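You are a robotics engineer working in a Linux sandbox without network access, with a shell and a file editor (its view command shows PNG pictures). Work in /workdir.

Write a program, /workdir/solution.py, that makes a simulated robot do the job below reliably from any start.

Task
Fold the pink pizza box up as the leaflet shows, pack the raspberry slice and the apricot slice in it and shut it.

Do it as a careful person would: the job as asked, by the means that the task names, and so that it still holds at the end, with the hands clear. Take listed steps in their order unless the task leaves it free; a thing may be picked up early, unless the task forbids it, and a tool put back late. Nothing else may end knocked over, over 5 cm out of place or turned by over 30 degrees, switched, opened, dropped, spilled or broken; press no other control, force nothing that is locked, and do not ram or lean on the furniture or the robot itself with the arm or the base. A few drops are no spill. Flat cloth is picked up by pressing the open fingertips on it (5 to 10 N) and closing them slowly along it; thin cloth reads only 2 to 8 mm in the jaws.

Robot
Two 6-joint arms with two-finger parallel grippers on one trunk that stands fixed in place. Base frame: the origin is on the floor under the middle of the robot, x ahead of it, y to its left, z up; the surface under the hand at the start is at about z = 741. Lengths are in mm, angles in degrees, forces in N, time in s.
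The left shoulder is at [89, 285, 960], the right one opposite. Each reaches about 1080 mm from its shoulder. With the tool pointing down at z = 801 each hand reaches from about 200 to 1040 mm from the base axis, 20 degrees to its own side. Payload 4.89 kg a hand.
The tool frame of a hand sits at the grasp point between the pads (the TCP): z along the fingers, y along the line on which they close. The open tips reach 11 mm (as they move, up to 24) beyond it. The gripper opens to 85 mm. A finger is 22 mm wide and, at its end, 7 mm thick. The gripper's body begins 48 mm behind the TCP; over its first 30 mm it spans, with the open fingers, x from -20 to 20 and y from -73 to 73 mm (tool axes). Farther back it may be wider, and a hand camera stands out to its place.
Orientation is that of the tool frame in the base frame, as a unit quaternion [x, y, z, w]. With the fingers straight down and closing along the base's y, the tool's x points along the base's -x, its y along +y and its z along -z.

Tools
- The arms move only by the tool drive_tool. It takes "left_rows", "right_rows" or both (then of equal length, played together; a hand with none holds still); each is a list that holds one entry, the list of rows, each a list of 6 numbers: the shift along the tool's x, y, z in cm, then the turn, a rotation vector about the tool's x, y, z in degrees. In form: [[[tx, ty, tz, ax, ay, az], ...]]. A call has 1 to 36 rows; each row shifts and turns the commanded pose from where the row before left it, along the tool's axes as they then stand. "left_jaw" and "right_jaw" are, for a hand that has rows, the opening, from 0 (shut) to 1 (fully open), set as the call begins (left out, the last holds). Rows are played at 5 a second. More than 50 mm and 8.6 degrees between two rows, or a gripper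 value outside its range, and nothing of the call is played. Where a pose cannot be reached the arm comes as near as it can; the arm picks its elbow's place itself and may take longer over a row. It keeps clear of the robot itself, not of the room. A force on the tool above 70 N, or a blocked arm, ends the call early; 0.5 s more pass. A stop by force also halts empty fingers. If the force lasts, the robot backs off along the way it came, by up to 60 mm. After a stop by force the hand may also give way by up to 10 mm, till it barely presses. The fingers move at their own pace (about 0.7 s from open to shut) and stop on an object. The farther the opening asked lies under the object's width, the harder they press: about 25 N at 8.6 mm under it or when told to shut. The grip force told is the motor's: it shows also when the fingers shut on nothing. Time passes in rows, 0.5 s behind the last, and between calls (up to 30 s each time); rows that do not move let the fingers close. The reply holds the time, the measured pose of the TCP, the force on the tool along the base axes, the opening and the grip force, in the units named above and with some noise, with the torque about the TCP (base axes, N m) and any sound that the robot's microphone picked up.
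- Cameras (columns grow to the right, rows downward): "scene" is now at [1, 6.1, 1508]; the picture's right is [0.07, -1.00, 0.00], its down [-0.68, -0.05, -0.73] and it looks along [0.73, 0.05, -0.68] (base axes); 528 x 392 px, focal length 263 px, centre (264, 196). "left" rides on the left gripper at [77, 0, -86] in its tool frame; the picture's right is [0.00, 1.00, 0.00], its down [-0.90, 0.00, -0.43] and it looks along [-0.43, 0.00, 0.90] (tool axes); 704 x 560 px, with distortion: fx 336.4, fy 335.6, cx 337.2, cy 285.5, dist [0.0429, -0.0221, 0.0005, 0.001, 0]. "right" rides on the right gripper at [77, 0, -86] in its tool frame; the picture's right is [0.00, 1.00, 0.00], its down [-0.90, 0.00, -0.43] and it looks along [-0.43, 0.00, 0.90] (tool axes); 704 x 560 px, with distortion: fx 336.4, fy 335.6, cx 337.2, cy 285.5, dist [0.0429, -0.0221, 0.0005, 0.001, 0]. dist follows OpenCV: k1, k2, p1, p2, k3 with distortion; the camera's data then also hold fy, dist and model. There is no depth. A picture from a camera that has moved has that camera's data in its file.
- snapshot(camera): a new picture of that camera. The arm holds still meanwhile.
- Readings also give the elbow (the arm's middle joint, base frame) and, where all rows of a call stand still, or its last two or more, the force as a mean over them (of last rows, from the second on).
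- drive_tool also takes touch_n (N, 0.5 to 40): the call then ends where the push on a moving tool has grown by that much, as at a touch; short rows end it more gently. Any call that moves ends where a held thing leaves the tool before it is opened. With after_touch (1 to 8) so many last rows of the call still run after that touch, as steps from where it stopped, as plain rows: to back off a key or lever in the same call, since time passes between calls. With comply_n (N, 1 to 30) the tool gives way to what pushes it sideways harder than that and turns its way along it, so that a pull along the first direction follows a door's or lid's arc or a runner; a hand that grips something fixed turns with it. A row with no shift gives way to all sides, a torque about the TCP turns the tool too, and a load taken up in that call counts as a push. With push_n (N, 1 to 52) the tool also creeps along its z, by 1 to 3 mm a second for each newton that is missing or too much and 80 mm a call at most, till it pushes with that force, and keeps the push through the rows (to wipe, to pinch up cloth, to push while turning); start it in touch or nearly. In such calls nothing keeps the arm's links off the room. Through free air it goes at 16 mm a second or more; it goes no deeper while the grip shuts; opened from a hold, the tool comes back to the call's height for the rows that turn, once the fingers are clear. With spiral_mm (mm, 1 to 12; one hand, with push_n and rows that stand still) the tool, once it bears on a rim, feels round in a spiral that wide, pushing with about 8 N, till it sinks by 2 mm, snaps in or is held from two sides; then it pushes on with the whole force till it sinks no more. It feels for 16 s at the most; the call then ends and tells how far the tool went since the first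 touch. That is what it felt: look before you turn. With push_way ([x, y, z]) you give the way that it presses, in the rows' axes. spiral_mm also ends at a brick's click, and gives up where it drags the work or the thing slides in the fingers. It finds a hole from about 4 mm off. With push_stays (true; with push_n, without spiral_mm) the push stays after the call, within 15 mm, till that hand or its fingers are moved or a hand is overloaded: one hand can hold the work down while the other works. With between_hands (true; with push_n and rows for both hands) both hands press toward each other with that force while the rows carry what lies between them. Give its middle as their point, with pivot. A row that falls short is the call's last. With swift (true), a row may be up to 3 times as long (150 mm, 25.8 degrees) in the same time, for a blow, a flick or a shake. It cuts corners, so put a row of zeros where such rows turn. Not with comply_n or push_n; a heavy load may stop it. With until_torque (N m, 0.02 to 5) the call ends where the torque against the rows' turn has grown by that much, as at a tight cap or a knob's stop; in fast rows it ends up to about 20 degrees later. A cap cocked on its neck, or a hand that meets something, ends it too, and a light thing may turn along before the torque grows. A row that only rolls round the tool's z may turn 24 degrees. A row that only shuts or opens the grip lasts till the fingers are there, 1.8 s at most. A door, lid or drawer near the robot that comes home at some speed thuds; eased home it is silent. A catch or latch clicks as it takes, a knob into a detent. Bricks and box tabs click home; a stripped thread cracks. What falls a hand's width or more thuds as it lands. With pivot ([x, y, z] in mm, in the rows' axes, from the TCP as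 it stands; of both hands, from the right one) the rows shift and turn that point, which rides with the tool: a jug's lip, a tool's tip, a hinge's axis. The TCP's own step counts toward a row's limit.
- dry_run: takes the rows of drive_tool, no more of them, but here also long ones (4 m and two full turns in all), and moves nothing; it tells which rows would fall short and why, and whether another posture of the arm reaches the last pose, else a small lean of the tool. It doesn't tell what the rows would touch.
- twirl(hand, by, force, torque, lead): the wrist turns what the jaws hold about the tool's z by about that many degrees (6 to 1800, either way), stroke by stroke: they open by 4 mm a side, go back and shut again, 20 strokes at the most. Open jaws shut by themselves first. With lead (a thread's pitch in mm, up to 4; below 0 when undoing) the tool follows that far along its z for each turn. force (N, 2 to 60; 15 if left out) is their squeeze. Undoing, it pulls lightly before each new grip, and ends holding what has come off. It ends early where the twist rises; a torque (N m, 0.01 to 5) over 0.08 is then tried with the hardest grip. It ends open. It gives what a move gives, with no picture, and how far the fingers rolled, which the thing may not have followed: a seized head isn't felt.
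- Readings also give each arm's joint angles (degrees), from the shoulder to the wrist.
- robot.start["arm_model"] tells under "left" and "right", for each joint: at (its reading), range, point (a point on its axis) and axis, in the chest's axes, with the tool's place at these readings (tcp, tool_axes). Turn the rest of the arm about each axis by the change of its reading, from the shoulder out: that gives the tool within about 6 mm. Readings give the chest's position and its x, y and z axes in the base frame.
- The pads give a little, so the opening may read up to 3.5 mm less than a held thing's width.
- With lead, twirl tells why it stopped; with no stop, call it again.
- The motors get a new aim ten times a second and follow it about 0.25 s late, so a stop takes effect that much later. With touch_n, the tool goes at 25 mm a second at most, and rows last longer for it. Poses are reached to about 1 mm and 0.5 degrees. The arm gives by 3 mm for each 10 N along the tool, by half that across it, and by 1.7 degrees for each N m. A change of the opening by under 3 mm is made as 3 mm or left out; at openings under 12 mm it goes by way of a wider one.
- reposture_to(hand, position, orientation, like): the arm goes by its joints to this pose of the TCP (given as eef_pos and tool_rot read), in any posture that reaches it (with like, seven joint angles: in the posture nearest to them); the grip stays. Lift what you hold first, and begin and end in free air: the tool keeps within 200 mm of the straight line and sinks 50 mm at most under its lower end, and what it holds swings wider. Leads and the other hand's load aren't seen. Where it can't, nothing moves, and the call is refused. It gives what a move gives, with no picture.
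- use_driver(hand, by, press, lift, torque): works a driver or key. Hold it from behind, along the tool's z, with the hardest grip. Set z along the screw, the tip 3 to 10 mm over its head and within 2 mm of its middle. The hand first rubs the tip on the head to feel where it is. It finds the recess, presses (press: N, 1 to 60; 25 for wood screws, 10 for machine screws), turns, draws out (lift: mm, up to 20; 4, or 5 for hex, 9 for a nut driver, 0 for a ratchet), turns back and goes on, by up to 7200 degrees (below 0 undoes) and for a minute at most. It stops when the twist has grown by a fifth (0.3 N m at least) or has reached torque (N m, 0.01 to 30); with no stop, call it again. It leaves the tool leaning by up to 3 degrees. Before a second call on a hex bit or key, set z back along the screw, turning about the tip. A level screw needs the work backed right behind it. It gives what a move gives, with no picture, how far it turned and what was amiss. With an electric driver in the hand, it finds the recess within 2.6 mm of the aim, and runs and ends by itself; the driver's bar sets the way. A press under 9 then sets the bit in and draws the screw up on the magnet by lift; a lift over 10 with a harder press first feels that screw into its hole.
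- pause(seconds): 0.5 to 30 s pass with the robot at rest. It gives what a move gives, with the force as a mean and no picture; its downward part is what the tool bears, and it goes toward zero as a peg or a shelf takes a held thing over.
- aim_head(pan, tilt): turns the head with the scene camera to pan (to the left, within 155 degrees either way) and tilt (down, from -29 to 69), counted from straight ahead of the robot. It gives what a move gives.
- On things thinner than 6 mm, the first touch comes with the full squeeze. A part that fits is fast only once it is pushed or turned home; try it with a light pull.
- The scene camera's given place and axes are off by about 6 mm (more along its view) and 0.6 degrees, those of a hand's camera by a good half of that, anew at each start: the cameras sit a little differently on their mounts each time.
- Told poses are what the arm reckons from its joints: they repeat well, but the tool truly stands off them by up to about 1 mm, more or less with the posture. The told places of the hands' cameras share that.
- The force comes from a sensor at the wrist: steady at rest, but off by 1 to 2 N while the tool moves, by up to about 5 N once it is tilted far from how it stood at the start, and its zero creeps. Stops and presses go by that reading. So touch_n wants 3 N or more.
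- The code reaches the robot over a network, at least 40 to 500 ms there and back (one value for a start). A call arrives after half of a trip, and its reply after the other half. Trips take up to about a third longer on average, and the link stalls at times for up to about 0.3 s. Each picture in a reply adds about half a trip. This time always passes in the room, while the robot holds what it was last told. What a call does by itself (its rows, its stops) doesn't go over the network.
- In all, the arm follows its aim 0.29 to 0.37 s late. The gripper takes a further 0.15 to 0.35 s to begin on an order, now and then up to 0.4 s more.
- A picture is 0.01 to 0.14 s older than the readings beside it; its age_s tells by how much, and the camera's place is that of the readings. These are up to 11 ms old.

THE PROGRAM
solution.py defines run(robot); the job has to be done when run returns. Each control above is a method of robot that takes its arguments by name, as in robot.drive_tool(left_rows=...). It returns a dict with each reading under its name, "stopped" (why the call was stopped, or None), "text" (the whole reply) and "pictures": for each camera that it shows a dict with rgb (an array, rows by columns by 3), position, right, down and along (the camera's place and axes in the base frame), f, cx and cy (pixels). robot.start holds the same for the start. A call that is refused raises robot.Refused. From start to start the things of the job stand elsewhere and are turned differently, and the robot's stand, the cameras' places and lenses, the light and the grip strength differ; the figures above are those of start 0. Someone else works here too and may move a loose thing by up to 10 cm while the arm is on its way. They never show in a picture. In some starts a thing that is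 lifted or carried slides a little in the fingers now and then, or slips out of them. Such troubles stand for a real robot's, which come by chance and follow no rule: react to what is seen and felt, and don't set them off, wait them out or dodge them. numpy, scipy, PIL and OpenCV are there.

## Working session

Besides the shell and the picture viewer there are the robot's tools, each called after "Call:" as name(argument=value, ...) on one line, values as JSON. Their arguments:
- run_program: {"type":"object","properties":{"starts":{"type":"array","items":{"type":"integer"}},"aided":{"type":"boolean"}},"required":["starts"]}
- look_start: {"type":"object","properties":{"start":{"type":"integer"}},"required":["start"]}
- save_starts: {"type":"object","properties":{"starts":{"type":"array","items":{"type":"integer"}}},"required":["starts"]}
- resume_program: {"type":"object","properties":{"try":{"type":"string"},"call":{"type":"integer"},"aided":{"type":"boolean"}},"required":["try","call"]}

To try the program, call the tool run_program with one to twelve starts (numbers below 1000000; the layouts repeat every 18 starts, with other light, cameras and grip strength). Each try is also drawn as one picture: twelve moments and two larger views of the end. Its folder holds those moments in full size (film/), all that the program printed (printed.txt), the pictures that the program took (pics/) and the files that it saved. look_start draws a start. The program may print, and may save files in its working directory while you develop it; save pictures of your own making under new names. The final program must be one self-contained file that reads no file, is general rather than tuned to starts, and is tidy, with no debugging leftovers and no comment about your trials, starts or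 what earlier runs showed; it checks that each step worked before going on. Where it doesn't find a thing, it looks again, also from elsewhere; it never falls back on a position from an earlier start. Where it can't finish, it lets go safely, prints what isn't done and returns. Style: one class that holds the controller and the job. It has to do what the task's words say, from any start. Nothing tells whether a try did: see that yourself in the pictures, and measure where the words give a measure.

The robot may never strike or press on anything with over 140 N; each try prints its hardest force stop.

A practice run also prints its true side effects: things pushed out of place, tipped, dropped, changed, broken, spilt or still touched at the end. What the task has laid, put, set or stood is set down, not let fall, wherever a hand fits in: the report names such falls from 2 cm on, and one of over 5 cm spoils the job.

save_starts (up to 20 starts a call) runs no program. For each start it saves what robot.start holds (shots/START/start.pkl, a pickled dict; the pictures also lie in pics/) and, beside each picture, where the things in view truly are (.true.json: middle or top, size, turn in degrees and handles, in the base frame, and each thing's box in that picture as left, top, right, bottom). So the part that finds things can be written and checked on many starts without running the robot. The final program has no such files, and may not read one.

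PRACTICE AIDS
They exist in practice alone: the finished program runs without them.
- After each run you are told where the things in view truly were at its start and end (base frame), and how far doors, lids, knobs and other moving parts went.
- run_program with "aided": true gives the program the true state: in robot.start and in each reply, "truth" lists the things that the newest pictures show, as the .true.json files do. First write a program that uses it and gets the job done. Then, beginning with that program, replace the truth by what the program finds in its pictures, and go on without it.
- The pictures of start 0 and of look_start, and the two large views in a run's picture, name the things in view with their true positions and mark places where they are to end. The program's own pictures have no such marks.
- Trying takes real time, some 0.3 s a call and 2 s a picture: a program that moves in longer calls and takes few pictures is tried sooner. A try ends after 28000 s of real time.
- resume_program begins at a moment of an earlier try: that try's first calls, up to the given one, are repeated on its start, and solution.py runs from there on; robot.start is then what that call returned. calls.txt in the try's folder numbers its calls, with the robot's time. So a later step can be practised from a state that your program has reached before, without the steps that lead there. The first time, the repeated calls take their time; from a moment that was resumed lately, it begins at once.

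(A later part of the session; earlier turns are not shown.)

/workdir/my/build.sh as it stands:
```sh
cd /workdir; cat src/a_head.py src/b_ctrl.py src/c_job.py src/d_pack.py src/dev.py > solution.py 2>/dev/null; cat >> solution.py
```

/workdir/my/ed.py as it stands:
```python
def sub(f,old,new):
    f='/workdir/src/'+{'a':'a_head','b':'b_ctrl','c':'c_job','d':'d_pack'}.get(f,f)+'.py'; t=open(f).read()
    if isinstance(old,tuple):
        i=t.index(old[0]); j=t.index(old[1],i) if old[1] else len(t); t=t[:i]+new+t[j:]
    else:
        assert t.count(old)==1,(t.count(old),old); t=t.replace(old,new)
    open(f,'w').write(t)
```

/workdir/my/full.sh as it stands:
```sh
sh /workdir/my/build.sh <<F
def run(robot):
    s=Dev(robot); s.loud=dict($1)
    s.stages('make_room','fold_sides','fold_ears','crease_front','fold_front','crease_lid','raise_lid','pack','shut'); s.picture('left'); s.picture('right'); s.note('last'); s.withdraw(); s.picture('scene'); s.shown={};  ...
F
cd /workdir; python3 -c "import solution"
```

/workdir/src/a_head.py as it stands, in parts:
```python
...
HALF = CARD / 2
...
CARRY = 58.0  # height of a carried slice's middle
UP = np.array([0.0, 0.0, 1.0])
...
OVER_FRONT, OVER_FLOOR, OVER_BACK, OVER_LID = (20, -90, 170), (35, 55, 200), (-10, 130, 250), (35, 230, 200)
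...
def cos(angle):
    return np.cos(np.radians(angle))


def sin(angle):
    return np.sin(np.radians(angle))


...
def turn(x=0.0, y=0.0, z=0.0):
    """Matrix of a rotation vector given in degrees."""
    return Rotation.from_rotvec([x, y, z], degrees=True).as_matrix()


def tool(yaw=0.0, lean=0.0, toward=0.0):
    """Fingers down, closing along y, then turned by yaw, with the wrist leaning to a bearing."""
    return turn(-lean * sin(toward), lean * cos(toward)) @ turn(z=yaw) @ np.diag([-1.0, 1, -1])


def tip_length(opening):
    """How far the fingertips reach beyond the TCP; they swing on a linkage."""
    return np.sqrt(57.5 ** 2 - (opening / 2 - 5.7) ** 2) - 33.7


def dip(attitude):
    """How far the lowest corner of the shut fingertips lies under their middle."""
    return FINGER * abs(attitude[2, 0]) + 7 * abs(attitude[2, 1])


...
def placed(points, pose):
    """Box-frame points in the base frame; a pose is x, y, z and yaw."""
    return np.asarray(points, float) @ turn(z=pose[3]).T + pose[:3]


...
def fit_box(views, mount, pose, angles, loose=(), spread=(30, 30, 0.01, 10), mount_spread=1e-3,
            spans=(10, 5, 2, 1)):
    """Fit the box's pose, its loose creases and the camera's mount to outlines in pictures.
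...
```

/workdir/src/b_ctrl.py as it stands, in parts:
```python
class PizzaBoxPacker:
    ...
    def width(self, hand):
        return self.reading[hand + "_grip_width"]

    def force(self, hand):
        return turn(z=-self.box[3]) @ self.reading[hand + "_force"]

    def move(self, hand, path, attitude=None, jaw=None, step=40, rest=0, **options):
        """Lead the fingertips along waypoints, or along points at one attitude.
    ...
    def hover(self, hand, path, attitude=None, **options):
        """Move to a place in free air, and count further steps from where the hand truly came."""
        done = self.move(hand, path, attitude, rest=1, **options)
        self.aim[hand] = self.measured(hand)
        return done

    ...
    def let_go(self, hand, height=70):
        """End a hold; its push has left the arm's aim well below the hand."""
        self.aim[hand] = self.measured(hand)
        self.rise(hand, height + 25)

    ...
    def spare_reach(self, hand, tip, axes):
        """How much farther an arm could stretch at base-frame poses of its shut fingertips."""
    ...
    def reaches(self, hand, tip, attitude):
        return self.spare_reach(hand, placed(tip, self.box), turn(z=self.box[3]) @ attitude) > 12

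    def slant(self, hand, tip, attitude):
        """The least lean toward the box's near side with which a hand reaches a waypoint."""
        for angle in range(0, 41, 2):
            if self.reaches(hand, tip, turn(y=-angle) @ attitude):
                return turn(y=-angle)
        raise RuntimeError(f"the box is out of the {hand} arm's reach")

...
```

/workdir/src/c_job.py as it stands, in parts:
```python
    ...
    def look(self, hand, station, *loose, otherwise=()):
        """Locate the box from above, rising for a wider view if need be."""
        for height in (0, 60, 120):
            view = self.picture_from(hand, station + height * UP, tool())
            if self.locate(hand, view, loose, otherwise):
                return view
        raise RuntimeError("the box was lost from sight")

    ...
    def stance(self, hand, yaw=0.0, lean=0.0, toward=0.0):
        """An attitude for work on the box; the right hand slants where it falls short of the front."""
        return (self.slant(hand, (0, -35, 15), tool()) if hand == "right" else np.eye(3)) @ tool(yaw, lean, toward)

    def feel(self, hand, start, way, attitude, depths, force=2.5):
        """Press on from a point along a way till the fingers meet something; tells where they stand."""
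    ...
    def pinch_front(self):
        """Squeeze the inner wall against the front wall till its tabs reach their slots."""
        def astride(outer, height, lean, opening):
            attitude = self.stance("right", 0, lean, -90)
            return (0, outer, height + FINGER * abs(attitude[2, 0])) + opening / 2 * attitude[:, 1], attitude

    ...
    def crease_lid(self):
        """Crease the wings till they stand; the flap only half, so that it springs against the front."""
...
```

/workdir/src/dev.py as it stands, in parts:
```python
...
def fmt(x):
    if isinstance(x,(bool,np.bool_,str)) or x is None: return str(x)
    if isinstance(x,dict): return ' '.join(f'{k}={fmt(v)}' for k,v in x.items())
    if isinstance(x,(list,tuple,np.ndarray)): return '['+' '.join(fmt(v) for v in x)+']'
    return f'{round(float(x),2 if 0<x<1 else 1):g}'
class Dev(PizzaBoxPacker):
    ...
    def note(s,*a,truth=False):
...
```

Call:
run_program(starts=[3,13,15,16,17,14], aided=true)

```text
start 3: the program ran to its end; ended at 393 s after 178 calls; force stops 0; side effects: none; picture: runs/040_start3/film.png
truly, at the start (base frame, mm): pink pizza box middle [831.0, 308.0, 738.0], turned 37.0 degrees; raspberry slice middle [839.0, 23.0, 757.0], turned 34.0 degrees; pink pizza box inside top [830.0, 310.0, 740.0], turned 37.0 degrees; apricot slice middle [978.0, -3.0, 757.0], turned 48.0 degrees; pink pizza box left lid wing middle [652.0, 391.0, 738.0], turned to 0.0 degrees (shut 90.0, open 0.0); pink pizza box left front ear middle [806.0, 175.0, 738.0], turned to -0.0 degrees (shut 90.0, open 0.0); pink pizza box left back ear middle [698.0, 317.0, 738.0], turned to 0.0 degrees (shut 90.0, open 0.0); pink pizza box lid flap middle [679.0, 508.0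, 738.0], turned to 0.0 degrees (shut 90.0, open 0.0); pastry board middle [946.0, 29.0, 743.0], turned -45.0 degrees; pink pizza box lid middle [727.0, 445.0, 738.0], turned to 0.0 degrees (shut 90.0, open 0.0); pink pizza box left side middle [751.0, 247.0, 738.0], turned to 0.0 degrees (shut 90.0, open 0.0); pink pizza box back wall middle [777.0, 379.0, 738.0], turned to -0.0 degrees (shut 90.0, open 0.0)
truly, at the end (base frame, mm): pink pizza box middle [726.0, 262.0, 738.0], turned 33.0 degrees; raspberry slice middle [839.0, 23.0, 757.0], turned 34.0 degrees; pink pizza box inside top [726.0, 264.0, 740.0], turned 33.0 degrees; apricot slice middle [978.0, -3.0, 757.0], turned 48.0 degrees; pink pizza box lid flap middle [588.0, 472.0, 738.0], turned to 0.0 degrees (shut 90.0, open 0.0); pink pizza box left lid wing middle [554.0, 358.0, 738.0], turned to 0.0 degrees (shut 90.0, open 0.0); pink pizza box lid middle [632.0, 406.0, 738.0], turned to -0.0 degrees (shut 90.0, open 0.0); pink pizza box right lid wing middle [707.0, 458.0, 738.0], turned to 0.0 degrees (shut 90.0, open 0.0); pink pizza box left back ear middle [638.0, 288.0, 757.0], turned to 79.4 degrees (shut 90.0, open 0.0); pink pizza box back wall middle [678.0, 336.0, 738.0], turned to 0.0 degrees (shut 90.0, open 0.0)
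truly, parts that move: pink pizza box left lid wing turns from 90 (shut) to 0 (open) degrees: 0 at the start, 0 to 0 on the way, 0 at the end; pink pizza box left front ear turns from 90 (shut) to 0 (open) degrees: -0 at the start, -78.9 to 167.1 on the way, 88.4 at the end; pink pizza box left back ear turns from 90 (shut) to 0 (open) degrees: 0 at the start, -78.8 to 150.5 on the way, 79.4 at the end; pink pizza box lid flap turns from 90 (shut) to 0 (open) degrees: 0 at the start, 0 to 0 on the way, 0 at the end; pink pizza box lid turns from 90 (shut) to 0 (open) degrees: 0 at the start, 0 to 0 on the way, -0 at the end; pink pizza box left side turns from 90 (shut) to 0 (open) degrees: 0 at the start, 0 to 160.7 on the way, 90.6 at the end; pink pizza box back wall turns from 90 (shut) to 0 (open) degrees: -0 at the start, -0.4 to 0.5 on the way, 0 at the end; pink pizza box right lid wing turns from 90 (shut) to 0 (open) degrees: 0 at the start, 0 to 0 on the way, 0 at the end

start 13: the program ran to its end; ended at 825 s after 382 calls; force stops 0; side effects: none; picture: runs/040_start13/film.png
truly, at the start (base frame, mm): pink pizza box middle [796.0, 208.0, 734.0], turned 8.0 degrees; raspberry slice middle [833.0, 3.0, 753.0], turned -2.0 degrees; pink pizza box inside top [796.0, 210.0, 736.0], turned 8.0 degrees; apricot slice middle [903.0, -135.0, 753.0], turned 0.0 degrees; pink pizza box left back ear middle [684.0, 283.0, 734.0], turned to 0.0 degrees (shut 90.0, open 0.0); pink pizza box left lid wing middle [682.0, 370.0, 734.0], turned to 0.0 degrees (shut 90.0, open 0.0); pink pizza box left side middle [696.0, 195.0, 734.0], turned to 0.0 degrees (shut 90.0, open 0.0); pink pizza box back wall middle [784.0, 296.0, 734.0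], turned to -0.0 degrees (shut 90.0, open 0.0); pink pizza box lid middle [773.0, 379.0, 734.0], turned to 0.0 degrees (shut 90.0, open 0.0); pink pizza box lid flap middle [763.0, 458.0, 734.0], turned to 0.0 degrees (shut 90.0, open 0.0); pink pizza box left front ear middle [708.0, 106.0, 734.0], turned to -0.0 degrees (shut 90.0, open 0.0); pink pizza box front wall middle [807.0, 120.0, 734.0], turned to -0.0 degrees (shut 90.0, open 0.0); pink pizza box right lid wing middle [864.0, 394.0, 734.0], turned to 0.0 degrees (shut 90.0, open 0.0); pink pizza box right back ear middle [884.0, 309.0, 734.0], turned to 0.0 degrees (shut 90.0, open 0.0); pastry board middle [905.0, -90.0, 739.0], turned -93.0 degrees; pink pizza box wall top middle [810.0, 98.0, 734.0], turned to 0.0 degrees (shut 90.0, open 0.0)
truly, at the end (base frame, mm): pink pizza box inside top [742.0, 207.0, 736.0], turned 6.0 degrees
truly, parts that move: pink pizza box left back ear turns from 90 (shut) to 0 (open) degrees: 0 at the start, -78.9 to 146.1 on the way, 89.2 at the end; pink pizza box left lid wing turns from 90 (shut) to 0 (open) degrees: 0 at the start, 0 to 158.9 on the way, 88.2 at the end; pink pizza box left side turns from 90 (shut) to 0 (open) degrees: 0 at the start, 0 to 160.8 on the way, 88.9 at the end; pink pizza box back wall turns from 90 (shut) to 0 (open) degrees: -0 at the start, -0.3 to 90.7 on the way, 86.6 at the end; pink pizza box lid turns from 90 (shut) to 0 (open) degrees: 0 at the start, -1.5 to 92.9 on the way, 92.8 at the end; pink pizza box lid flap turns from 90 (shut) to 0 (open) degrees: 0 at the start, 0 to 103.3 on the way, 86.1 at the end; pink pizza box left front ear turns from 90 (shut) to 0 (open) degrees: -0 at the start, -78.9 to 167.7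 on the way, 89.5 at the end; pink pizza box front wall turns from 90 (shut) to 0 (open) degrees: -0 at the start, -0.1 to 90.7 on the way, 89.3 at the end

start 15: the program ran to its end; ended at 802 s after 383 calls; force stops 0; side effects: none; picture: runs/040_start15/film.png
truly, at the start (base frame, mm): pink pizza box middle [821.0, 192.0, 733.0], turned -6.0 degrees; raspberry slice middle [761.0, 6.0, 752.0], turned 115.0 degrees; pink pizza box inside top [822.0, 193.0, 734.0], turned -6.0 degrees; apricot slice middle [790.0, -137.0, 752.0], turned -3.0 degrees; pink pizza box left back ear middle [730.0, 289.0, 733.0], turned to 0.0 degrees (shut 90.0, open 0.0); pink pizza box left lid wing middle [747.0, 375.0, 733.0], turned to 0.0 degrees (shut 90.0, open 0.0); pink pizza box back wall middle [830.0, 280.0, 733.0], turned to -0.0 degrees (shut 90.0, open 0.0); pink pizza box lid middle [838.0, 363.0, 733.0], turned to 0.0 degrees (shut 90.0, open 0.0); pink pizza box left side middle [721.0, 202.0, 733.0], turned to 0.0 degrees (shut 90.0, open 0.0); pink pizza box lid flap middle [846.0, 442.0, 733.0], turned to 0.0 degrees (shut 90.0, open 0.0); pink pizza box right lid wing middle [929.0, 357.0, 733.0], turned to 0.0 degrees (shut 90.0, open 0.0); pink pizza box right back ear middle [930.0, 270.0, 733.0], turned to 0.0 degrees (shut 90.0, open 0.0); pink pizza box left front ear middle [712.0, 112.0, 733.0], turned to -0.0 degrees (shut 90.0, open 0.0); pink pizza box front wall middle [813.0, 103.0, 733.0], turned to -0.0 degrees (shut 90.0, open 0.0); pink pizza box right side middle [922.0, 182.0, 733.0], turned to 0.0 degrees (shut 90.0, open 0.0); pink pizza box wall top middle [811.0, 81.0, 733.0], turned to 0.0 degrees (shut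 90.0, open 0.0)
truly, at the end (base frame, mm): pink pizza box inside top [717.0, 233.0, 734.0], turned -15.0 degrees; pink pizza box left back ear middle [676.0, 310.0, 752.0], turned to 89.3 degrees (shut 90.0, open 0.0); pink pizza box left lid wing middle [643.0, 256.0, 758.0], turned to 88.6 degrees (shut 90.0, open 0.0); pink pizza box left side middle [637.0, 252.0, 752.0], turned to 88.9 degrees (shut 90.0, open 0.0)
truly, parts that move: pink pizza box left back ear turns from 90 (shut) to 0 (open) degrees: 0 at the start, -78.8 to 150.1 on the way, 89.3 at the end; pink pizza box left lid wing turns from 90 (shut) to 0 (open) degrees: 0 at the start, 0 to 161.2 on the way, 88.6 at the end; pink pizza box back wall turns from 90 (shut) to 0 (open) degrees: -0 at the start, -0.3 to 90.7 on the way, 86.7 at the end; pink pizza box lid turns from 90 (shut) to 0 (open) degrees: 0 at the start, -1.5 to 92.8 on the way, 92.8 at the end; pink pizza box left side turns from 90 (shut) to 0 (open) degrees: 0 at the start, 0 to 160.7 on the way, 88.9 at the end; pink pizza box lid flap turns from 90 (shut) to 0 (open) degrees: 0 at the start, 0 to 99.9 on the way, 86.3 at the end; pink pizza box right lid wing turns from 90 (shut) to 0 (open) degrees: 0 at the start, 0 to 161.9 on the way, 89 at the end; pink pizza box right back ear turns from 90 (shut) to 0 (open) degrees: 0 at the start, -76.9 to 149.7 on the way, 89.3 at the end

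start 16: the program ran to its end; ended at 925 s after 380 calls; force stops 0; side effects: none; picture: runs/040_start16/film.png
truly, at the start (base frame, mm): pink pizza box middle [755.0, 424.0, 743.0], turned 6.0 degrees; raspberry slice middle [830.0, 229.0, 762.0], turned -64.0 degrees; pink pizza box inside top [755.0, 426.0, 745.0], turned 6.0 degrees; apricot slice middle [791.0, 96.0, 762.0], turned 9.0 degrees; pink pizza box left back ear middle [646.0, 501.0, 743.0], turned to 0.0 degrees (shut 90.0, open 0.0); pink pizza box left lid wing middle [646.0, 588.0, 743.0], turned to 0.0 degrees (shut 90.0, open 0.0); pink pizza box left side middle [655.0, 413.0, 743.0], turned to 0.0 degrees (shut 90.0, open 0.0); pink pizza box back wall middle [746.0, 512.0, 743.0], turned to -0.0 degrees (shut 90.0, open 0.0); pink pizza box left front ear middle [664.0, 324.0, 743.0], turned to -0.0 degrees (shut 90.0, open 0.0); pink pizza box lid middle [737.0, 595.0, 743.0], turned to 0.0 degrees (shut 90.0, open 0.0); pink pizza box lid flap middle [728.0, 674.0, 743.0], turned to 0.0 degrees (shut 90.0, open 0.0); pink pizza box front wall middle [765.0, 336.0, 743.0], turned to -0.0 degrees (shut 90.0, open 0.0); pink pizza box wall top middle [767.0, 313.0, 743.0], turned to 0.0 degrees (shut 90.0, open 0.0); pastry board middle [786.0, 140.0, 748.0], turned -84.0 degrees; pink pizza box right back ear middle [846.0, 522.0, 743.0], turned to 0.0 degrees (shut 90.0, open 0.0); pink pizza box right lid wing middle [827.0, 608.0, 743.0], turned to 0.0 degrees (shut 90.0, open 0.0)
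truly, at the end (base frame, mm): pink pizza box inside top [616.0, 350.0, 745.0], turned 6.0 degrees; pink pizza box left back ear middle [550.0, 407.0, 763.0], turned to 89.3 degrees (shut 90.0, open 0.0); pink pizza box back wall middle [608.0, 418.0, 763.0], turned to 86.7 degrees (shut 90.0, open 0.0); pink pizza box left lid wing middle [538.0, 344.0, 768.0], turned to 86.9 degrees (shut 90.0, open 0.0); pink pizza box left side middle [535.0, 339.0, 763.0], turned to 88.9 degrees (shut 90.0, open 0.0); pink pizza box lid middle [615.0, 356.0, 783.0], turned to 92.8 degrees (shut 90.0, open 0.0); pink pizza box wall top middle [624.0, 283.0, 783.0], turned to 80.5 degrees (shut 90.0, open 0.0); pink pizza box right lid wing middle [692.0, 362.0, 768.0], turned to 91.1 degrees (shut 90.0, open 0.0); pink pizza box lid flap middle [623.0, 291.0, 768.0], turned to 86.3 degrees (shut 90.0, open 0.0); pink pizza box inner wall middle [623.0, 287.0, 764.0], turned to 98.3 degrees (shut 90.0, open 0.0); pink pizza box right side middle [698.0, 358.0, 763.0], turned to 88.9 degrees (shut 90.0, open 0.0); pink pizza box front wall middle [624.0, 280.0, 763.0], turned to 89.3 degrees (shut 90.0, open 0.0)
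truly, parts that move: pink pizza box left back ear turns from 90 (shut) to 0 (open) degrees: 0 at the start, -78.9 to 150 on the way, 89.3 at the end; pink pizza box left lid wing turns from 90 (shut) to 0 (open) degrees: 0 at the start, 0 to 162.1 on the way, 86.9 at the end; pink pizza box left side turns from 90 (shut) to 0 (open) degrees: 0 at the start, 0 to 161 on the way, 88.9 at the end; pink pizza box back wall turns from 90 (shut) to 0 (open) degrees: -0 at the start, -0.3 to 90.7 on the way, 86.7 at the end; pink pizza box left front ear turns from 90 (shut) to 0 (open) degrees: -0 at the start, -78.9 to 169.1 on the way, 89.5 at the end; pink pizza box lid turns from 90 (shut) to 0 (open) degrees: 0 at the start, -1.5 to 92.8 on the way, 92.8 at the end; pink pizza box lid flap turns from 90 (shut) to 0 (open) degrees: 0 at the start, 0 to 103.6 on the way, 86.3 at the end; pink pizza box front wall turns from 90 (shut) to 0 (open) degrees: -0 at the start, -0.1 to 90.7 on the way, 89.3 at the end

start 17: the program ran to its end; ended at 763 s after 370 calls; force stops 0; side effects: none; picture: runs/040_start17/film.png
truly, at the start (base frame, mm): pink pizza box middle [751.0, 263.0, 739.0], turned 20.0 degrees; raspberry slice middle [828.0, -128.0, 755.0], turned -173.0 degrees; pink pizza box inside top [751.0, 265.0, 741.0], turned 20.0 degrees; apricot slice middle [823.0, -62.0, 758.0], turned 18.0 degrees; pink pizza box left lid wing middle [607.0, 397.0, 739.0], turned to 0.0 degrees (shut 90.0, open 0.0); pink pizza box left back ear middle [627.0, 313.0, 739.0], turned to 0.0 degrees (shut 90.0, open 0.0); pink pizza box lid middle [694.0, 426.0, 739.0], turned to 0.0 degrees (shut 90.0, open 0.0); pink pizza box lid flap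 middle [668.0, 500.0, 739.0], turned to 0.0 degrees (shut 90.0, open 0.0); pink pizza box back wall middle [722.0, 347.0, 739.0], turned to -0.0 degrees (shut 90.0, open 0.0); pink pizza box left side middle [656.0, 230.0, 739.0], turned to 0.0 degrees (shut 90.0, open 0.0); pink pizza box right lid wing middle [779.0, 459.0, 739.0], turned to 0.0 degrees (shut 90.0, open 0.0); pink pizza box right back ear middle [817.0, 380.0, 739.0], turned to 0.0 degrees (shut 90.0, open 0.0); pastry board middle [812.0, -18.0, 744.0], turned -75.0 degrees; pink pizza box right side middle [847.0, 297.0, 739.0], turned to 0.0 degrees (shut 90.0, open 0.0); pink pizza box left front ear middle [686.0, 145.0, 739.0], turned to -0.0 degrees (shut 90.0, open 0.0); pink pizza box front wall middle [781.0, 180.0, 739.0], turned to -0.0 degrees (shut 90.0, open 0.0)
truly, at the end (base frame, mm): pink pizza box inside top [698.0, 255.0, 741.0], turned 7.0 degrees; pink pizza box left back ear middle [631.0, 312.0, 759.0], turned to 89.3 degrees (shut 90.0, open 0.0); pink pizza box back wall middle [689.0, 323.0, 759.0], turned to 86.7 degrees (shut 90.0, open 0.0); pink pizza box left lid wing middle [621.0, 248.0, 764.0], turned to 89.4 degrees (shut 90.0, open 0.0); pink pizza box left side middle [617.0, 243.0, 759.0], turned to 88.9 degrees (shut 90.0, open 0.0)
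truly, parts that move: pink pizza box left lid wing turns from 90 (shut) to 0 (open) degrees: 0 at the start, 0 to 162.4 on the way, 89.4 at the end; pink pizza box left back ear turns from 90 (shut) to 0 (open) degrees: 0 at the start, -78.9 to 149.7 on the way, 89.3 at the end; pink pizza box lid turns from 90 (shut) to 0 (open) degrees: 0 at the start, -1.5 to 92.8 on the way, 92.8 at the end; pink pizza box lid flap turns from 90 (shut) to 0 (open) degrees: 0 at the start, 0 to 101.7 on the way, 86.2 at the end; pink pizza box back wall turns from 90 (shut) to 0 (open) degrees: -0 at the start, -0.3 to 90.7 on the way, 86.7 at the end; pink pizza box left side turns from 90 (shut) to 0 (open) degrees: 0 at the start, 0 to 161.1 on the way, 88.9 at the end; pink pizza box right lid wing turns from 90 (shut) to 0 (open) degrees: 0 at the start, 0 to 161.3 on the way, 89.2 at the end; pink pizza box right back ear turns from 90 (shut) to 0 (open) degrees: 0 at the start, -78.2 to 152.1 on the way, 89.4 at the end

start 14: the program ran to its end; ended at 834 s after 346 calls; force stops 0; side effects: none; picture: runs/040_start14/film.png
truly, at the start (base frame, mm): pink pizza box middle [808.0, 7.0, 747.0], turned -7.0 degrees; raspberry slice middle [708.0, -200.0, 766.0], turned 22.0 degrees; pink pizza box inside top [808.0, 9.0, 749.0], turned -7.0 degrees; apricot slice middle [748.0, -323.0, 766.0], turned -10.0 degrees; pink pizza box left back ear middle [719.0, 106.0, 747.0], turned to 0.0 degrees (shut 90.0, open 0.0); pink pizza box left side middle [708.0, 19.0, 747.0], turned to 0.0 degrees (shut 90.0, open 0.0); pastry board middle [758.0, -280.0, 752.0], turned -103.0 degrees; pink pizza box left lid wing middle [738.0, 191.0, 747.0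], turned to 0.0 degrees (shut 90.0, open 0.0); pink pizza box left front ear middle [697.0, -70.0, 747.0], turned to -0.0 degrees (shut 90.0, open 0.0); pink pizza box back wall middle [819.0, 95.0, 747.0], turned to -0.0 degrees (shut 90.0, open 0.0); pink pizza box inner wall middle [792.0, -126.0, 747.0], turned to 0.0 degrees (shut 90.0, open 0.0); pink pizza box lid middle [829.0, 178.0, 747.0], turned to 0.0 degrees (shut 90.0, open 0.0); pink pizza box wall top middle [795.0, -104.0, 747.0], turned to 0.0 degrees (shut 90.0, open 0.0); pink pizza box front wall middle [798.0, -81.0, 747.0], turned to -0.0 degrees (shut 90.0, open 0.0); pink pizza box lid flap middle [838.0, 256.0, 747.0], turned to 0.0 degrees (shut 90.0, open 0.0)
truly, at the end (base frame, mm): pink pizza box inside top [772.0, 108.0, 749.0], turned -9.0 degrees
truly, parts that move: pink pizza box left back ear turns from 90 (shut) to 0 (open) degrees: 0 at the start, -78.8 to 150.5 on the way, 89.3 at the end; pink pizza box left side turns from 90 (shut) to 0 (open) degrees: 0 at the start, 0 to 160.7 on the way, 88.9 at the end; pink pizza box left lid wing turns from 90 (shut) to 0 (open) degrees: 0 at the start, 0 to 160.1 on the way, 89.1 at the end; pink pizza box left front ear turns from 90 (shut) to 0 (open) degrees: -0 at the start, -78.8 to 169.5 on the way, 89.5 at the end; pink pizza box back wall turns from 90 (shut) to 0 (open) degrees: -0 at the start, -0.3 to 90.7 on the way, 86.7 at the end; pink pizza box inner wall turns from 90 (shut) to 0 (open) degrees: 0 at the start, 0 to 108.9 on the way, 95 at the end; pink pizza box lid turns from 90 (shut) to 0 (open) degrees: 0 at the start, -1.5 to 92.9 on the way, 92.9 at the end; pink pizza box wall top turns from 90 (shut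) to 0 (open) degrees: 0 at the start, 0 to 99 on the way, 83.9 at the end
```

```bash
cd /workdir; python3 my/sm.py 040
```

```text
3:   |pr2 ov5 90/92 |ea4 84/88/80/79/88/89 |sw1 90/92/22 | 90/92/0 | share 0.88  FAILED the right arm was held up (a pose is out of reach) ['fold_front:881', '<genexpr>:881', 'pinch_front:849', 'hover:415', 'mov
13:   |pr2 ov5 90/92 |ea4 85/86/77/80/89/88 |sw1 90/92/22 |pi3 se1 90/92/83 |pr3 ov4 89/90/43 |sw2 41/10/89 |ch2 pu2  |ro2 86/93/86/89/90 | share 0.83  OK 808.5
14:   |pr2 ov5 91/92 |ea4 87/87/80/80/91/90 |sw1 90/92/23 |pi2 se1 91/92/84 |pr3 ov3 90/86/46 |sw1 42/11/89 |ch2 pu2  |ro1 87/93/86/89/87 | share 0.9  OK 813.9
15:   |pr2 ov6 93/92 |ea4 87/85/79/79/88/88 |sw1 90/92/22 |pi2 se1 90/92/81 |pr3 ov4 89/90/44 |sw2 41/11/89 |ch2 pu2  |ro1 87/93/86/89/90 | share 0.82  OK 785.8
16:   |pr2 ov5 92/93 |ea4 87/89/80/80/90/90 |sw1 90/92/23 |pi2 se1 90/92/80 |pr3 ov3 87/92/45 |sw1 42/11/87 |ch2 pu2  |ro1 87/93/86/87/92 | share 0.89  OK 905.4
17:   |pr2 ov5 90/92 |ea4 85/86/79/80/89/88 |sw1 90/92/22 |pi7 se1 90/92/82 |pr3 ov4 90/90/44 |sw2 42/11/90 |ch2 pu2  |ro1 87/93/86/90/90 | share 0.86  OK 746.9
```

```bash
cd /workdir; grep -A1 FAILED runs/040_start3/log.txt | tail -1 | cut -c1-300; sed -n 849p solution.py; for s in 13 15 17; do echo "--- $s"; sed -n '/== raise_lid/,/== pack/p' runs/040_start$s/log.txt | sed -n '5,11p' | cut -c1-170; done; echo; sed -n '/== shut/,/== end/p' runs/040_start13/log.txt | cut -c1-150; echo; grep -E " (roll|bend|pinch|centred|seat|opened|press|nudge)" runs/040_start17/log.txt | cut -c1-130
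```

```text
clock: 375.2
        self.hover("right", [astride(-118, 85, 25, 68)] * 4, jaw=68)
--- 13
559.2  grip 2.9 [0.47 -1.3 1.7] 24.7  
565.5  swung True [1.3 -1.8 -9.1] 2.9 None  
573.4 v41 look left 0.99 [0.65 0.44 -0.4] [14.8] | nS=88.2 fS=89 nF=89.8 back=16.2 lid=-1.5
581.6  grip 2.9 [-1 -0.5 1.7] 24.6  
586.7  swung True [-1.7 3.3 -0.7] 3.2 None  
594.5 v42 look left 0.98 [0.89 0.47 0.07] [17.1] | OFF=[-0.3 -1.3 0.24] back=18.5
605.9  ramp [1.2 0.59 1.2]  
--- 15
585.3  grip 2.7 [-1.4 -0.1 -0.1] 36.4  
591.5  swung True [0.2 -1.8 -8.5] 2.7 None  
598.9 v47 look left 0.99 [1.4 0.39 0.2] [14.4] | nS=88.3 fS=88.3 back=16.1 lid=-1.5
606.6  grip 2.7 [0.82 0.02 0.1] 35  
611.6  swung True [0.9 -0.3 -8] 2.7 None  
619.1 v48 look left 0.99 [0.02 0.61 -0.2] [17.5] | back=19.2
630  ramp [-0.1 1.1 0.6]  
--- 17
563.2  grip 2.9 [-0.1 0.11 3.6] 24  
569.4  swung True [2 -0.2 -10.5] 2.9 None  
577.1 v42 look left 0.99 [0.54 0.88 0.14] [14.4] | nS=88.3 fS=88.9 back=16.4 lid=-1.5
584.8  grip 2.9 [0.97 -1.1 2.5] 23.7  
589.8  swung True [-2.7 2.6 -5.2] 2.9 None  
597.8 v43 look left 0.99 [0.29 -0.1 0.05] [17.9] | nF=89.8 back=19.8
608.7  ramp [-1.3 1.3 4]  

== shut 699.2
706.8 v55 look left 1 [-0.1 0.4 -0] [40.1 10.3]  
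712 v56 look left 0.98 [0.46 0.52 0.08] [39.1 11]  
712  hold right [-1.4 -0.1 -1.9] [-1.5 -2.2 22.1]  
722.2  lid [2.3 0.68 2.1] | nB=90.1 fB=90.1 back=90.7 lid=56.8
724.8  left go [2.2 -0.4 2.9] | OFF=[-0.6 -1.5 0.41]
729.2  rock25 [-0.3 31.5 48.7] [2.8 -0.8 2.5] | OFF=[-1 -5.5 0.41] lid=69.1
733.7  flap [0.41 -4.1 0.1] | OFF=[-1.7 -2.4 0.41] nB=88.9 fB=88.9 back=83.8 lid=74.2 flap=97.3
736  rock19 [0.09 30.8 44.6] [1.9 2 5.6] | back=85.3 lid=81.9 flap=103.3
738.9  rock14 [-0.4 29.5 42.1] [0.64 0.34 3.5] | lid=85 flap=89.5
742.6  rock10 [-0.9 28.3 38.6] [1 0.4 2.6] | back=86.4 lid=89.7 flap=88.3
750.2  flush [-0 -60.6 42.5] [-1.3 -1.1 5.9] | lid=92.8 flap=86.3
755.1 v65 look left 0.99 [-0.1 -3.8 -0] [82.7] | OFF=[-0.4 0.28 0.45]
759.5 v66 look left 0.96 [-0.1 0.86 0.18] [87.7 87]  
764.8 v67 look left 0.96 [0.03 0.11 -0] [88.6 86.6]  
764.8  hold right [-0.4 0.93 -1.9] [-0.9 -1.7 21.8]  
775.9  lid [2.6 -1.7 1.5]  
778.5  left go [2.5 -1.3 1.6]  
782  rock25 [0.03 32.1 47.7] [1.6 -1 1.8] | OFF=[-0.6 -1.7 0.31]
786.4  flap [0.15 -0.5 0.4]  
788.6  rock19 [0.3 29.9 41.5] [2.1 -0.5 1.2]  
791.5  rock14 [0.47 29.1 39.5] [1.9 -0.3 0.6]  
795.2  rock10 [-0.3 29.4 36.6] [1.7 -0.7 1.3]  
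802.7  flush [0.19 -60 42.6] [-0.8 -0.8 6]  
808.5 v76 look left 1 [0.55 -1.4 0.04] [88.3] | OFF=[-1 -0.2 0.28]
== end 808.5

268.5  nudge [8.1 -0.1 -0.1]  
275.4  nudge [-10 0.22 1]  
330.9  roll [1.8 2.8 4.5]  
333.4  rolled  
347.2  bend 10 [0.86 -6 4.6] 43.2  
349.2  bend 30 [-0.2 -4.9 0.3] 42.8  
351.6  bend 48 [-0.7 -12.9 4.6] 37.6  
353.2  bend 62 [1.2 -3.9 6.8] 37.2  
355.1  pinch 0 [0.45 -56.2 14.3] [1.9 -6.3 1] 37.2  
357.1  pinch 2 [0.49 -56.3 14.3] [2.3 -6.6 0.4] 37.2  
359.1  pinch 4 [0.21 -56.2 16] [2.8 -7.4 0.2] 37.2  
361  pinch 6 [0.25 -56.3 18.7] [2.8 -4.6 0.2] 37.2  
363  pinch 8 [0.31 -55.8 20.1] [0.96 -6 -4] 37.2  
365  pinch 10 [0.33 -55.7 22.2] [3.2 -3.5 -4.3] 37.2  
367.4  opened  
381.2  bend 10 [-0.5 -6.4 6.8] 46.4  
383.6  bend 30 [-1.5 -7.7 7.3] 42  
386.2  bend 48 [2.2 -2.5 3.1] 34.8  
387.8  bend 62 [1.9 -2.5 1.2] 22.4  
389.7  pinch 0 [-0.5 -64.6 9.7] [-0.2 -5.7 -0.5] 9.2  
391.1  centred [-0.5 -64.7 9.9] [2.3 4.9 -1.1] 9.2  
393.8  seat [-0.4 -64.8 8.6] [-7.4 -1.9 27.2] 9.6 0  
397.7  opened  
404  press [-1.2 -0.7 17.4] True  
```

```bash
cd /workdir/my && python3 - <<'E'
from ed import sub
sub('b',('    def slant(','                return turn(y=-angle)'),'''    def slant(self, hand, *waypoints):
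        """The least lean toward the box's near side with which a hand reaches all these waypoints."""
        for angle in range(0, 41, 2):
            if all(self.reaches(hand, tip, turn(y=-angle) @ attitude) for tip, attitude in waypoints):
''')
sub('b','self.slant(hand, point, attitude)','self.slant(hand, (point, attitude), ((*point[:2], above + 30), attitude))')
sub('c','self.slant(hand, (128 if "far" in name else -20, signs[1] * 82, 30), attitude)','self.slant(hand, (signs * (128, 82, 65), attitude), (signs * (20, 60, 65), attitude))')
sub('d','self.slant(hand, (*place[:2], CARRY) + level, grip)','self.slant(hand, (before + level, grip), ((*place[:2], CARRY) + level, grip))')
sub('c',('    def stance(','    def feel('),'''    def stance(self, yaw=0.0, lean=0.0):
        """An attitude of the right hand for work on the front; it slants where the arm falls short."""
        return self.slant("right", ((0, -35, 85), tool()), ((0, -170, 60), tool()),
                          ((0, -87, 105), tool(0, 32, -90))) @ tool(yaw, lean, -90)

''')
sub('c','self.stance("right", 90)','self.stance(90)')
sub('c','self.stance("right", 0, lean, -90)','self.stance(0, lean)')
sub('d','self.stance("right", 90, 3, -90)','self.stance(90, 3)')
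sub('c',('        self.hover("right", [astride(-118','            self.move("right", [astride(-69, height'),'''        self.hover("right", [astride(-118, 85, 32, 68)] * 4, jaw=68)
        self.move("right", [astride(y, z, 32, 68) for y, z in ((-118, 25), (-100, 18))], step=20)
        self.move("right", [astride(y, z, 32, 68) for y, z in ((-86, 24), (-76, 31), (-69, 35))], step=5)
        for opening in (52, 37):
            self.move("right", [astride(-69, 35, 32, opening)], jaw=opening, rest=4)
            self.note("close", self.force("right"), self.width("right"), truth=True)
        for a, radius, lean in ((10, 28, 22), (30, 29, 15), (48, 31, 8), (62, 32, 0)):
            opening = (6 + radius * cos(a) + HALF * sin(a)) / cos(lean)
            height = 39.4 - radius * sin(a) + HALF * cos(a) - opening * sin(lean)
''')
sub('c',('        if not any(self.pinch_front()','    def crease_lid('),'''        for _ in range(4):
            if not self.pinch_front():
                continue
            attitude = self.stance()
            self.hover("right", [(0, -65, 85)] * 5 + [(0, -65, 50)], attitude, jaw=0)
            self.move("right", [(0, -65, 33 + dip(attitude))], attitude, step=3, rest=3)
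            self.note("press", self.force("right"), "click" in self.reading["text"], truth=True)
            self.move("right", [(0, -65, 70)], attitude, step=10)
            self.angles.update({"front": 89.5, "top": 85, "inner": 94, "near side": 89.5, "far side": 89.5,
                                "near front ear": 89.5, "far front ear": 89.5})
            self.look("right", OVER_FRONT, otherwise=[{"front": 50, "top": 46, "inner": 57}])
            if self.angles["front"] > 80:
                self.let_go("left")
                return
        raise RuntimeError("the front wall could not be locked")

''')
sub('c','otherwise=[{"back": 12}, {"back": 24}])','otherwise=[{"back": 16}])')
sub('c','if self.angles["back"] > 15:','if self.angles["back"] > 11.5:')
sub('c','def look(self, hand, station, *loose, otherwise=()):','def look(self, hand, station, *loose, otherwise=(), attitude=tool()):')
sub('c','station + height * UP, tool())','station + height * UP, attitude)')
sub('c',('            return max((fit_box([view], self.mount[hand], guess','        pose, angles, share = best_fit'),'''            fits = [fit_box([view], self.mount[hand], guess, {**self.angles, **shape}, loose)[1:]
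                    for shape in ({}, *otherwise)]
            return max(fits, key=lambda fit: fit[2] + 0.02 * (fit is fits[0]))

''')
sub('d',('            self.look("left", OVER_LID, "lid"','                return\n        raise RuntimeError("the lid does'),'''            self.look("left", (35, 170, 130), "lid", attitude=tool(0, 35, 90), otherwise=[
                {"back": back, "lid": lid, "flap": 55} for back, lid in ((86, 80), (83, 68), (68, 56), (51, 47))])
            if self.angles["lid"] > 86:
''')
sub('dev',"    def keep(s,r):",'''    def move(s,hand,path,attitude=None,**k):
        o=k.get('jaw'); o=s.opening[hand] if o is None else o
        sp=[s.spare_reach(hand,placed(t+a[:,2]*(23.5-tip_length(o)),s.box),turn(z=s.box[3])@a) for t,a in (path if attitude is None else [(p,attitude) for p in path])]
        if sp and min(sp)<6: print(fmt(s.reading['clock']),' TIGHT',hand,fmt(min(sp)),[f'{f.name}:{f.lineno}' for f in traceback.extract_stack()[-3:-1]])
        r=super().move(hand,path,attitude,**k)
        if np.linalg.norm(s.force(hand))>30 and 'push_n' not in k: print(fmt(s.reading['clock']),' HARD',hand,fmt(s.force(hand)),[f'{f.name}:{f.lineno}' for f in traceback.extract_stack()[-3:-1]])
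        if not r or 'thud' in s.reading['text']: print(fmt(s.reading['clock']),' EVENT',hand,s.reading['stopped'],'thud' in s.reading['text'])
        return r
    def keep(s,r):''')
E
cd ..; sh my/full.sh ""
```

```text
(no output)
```

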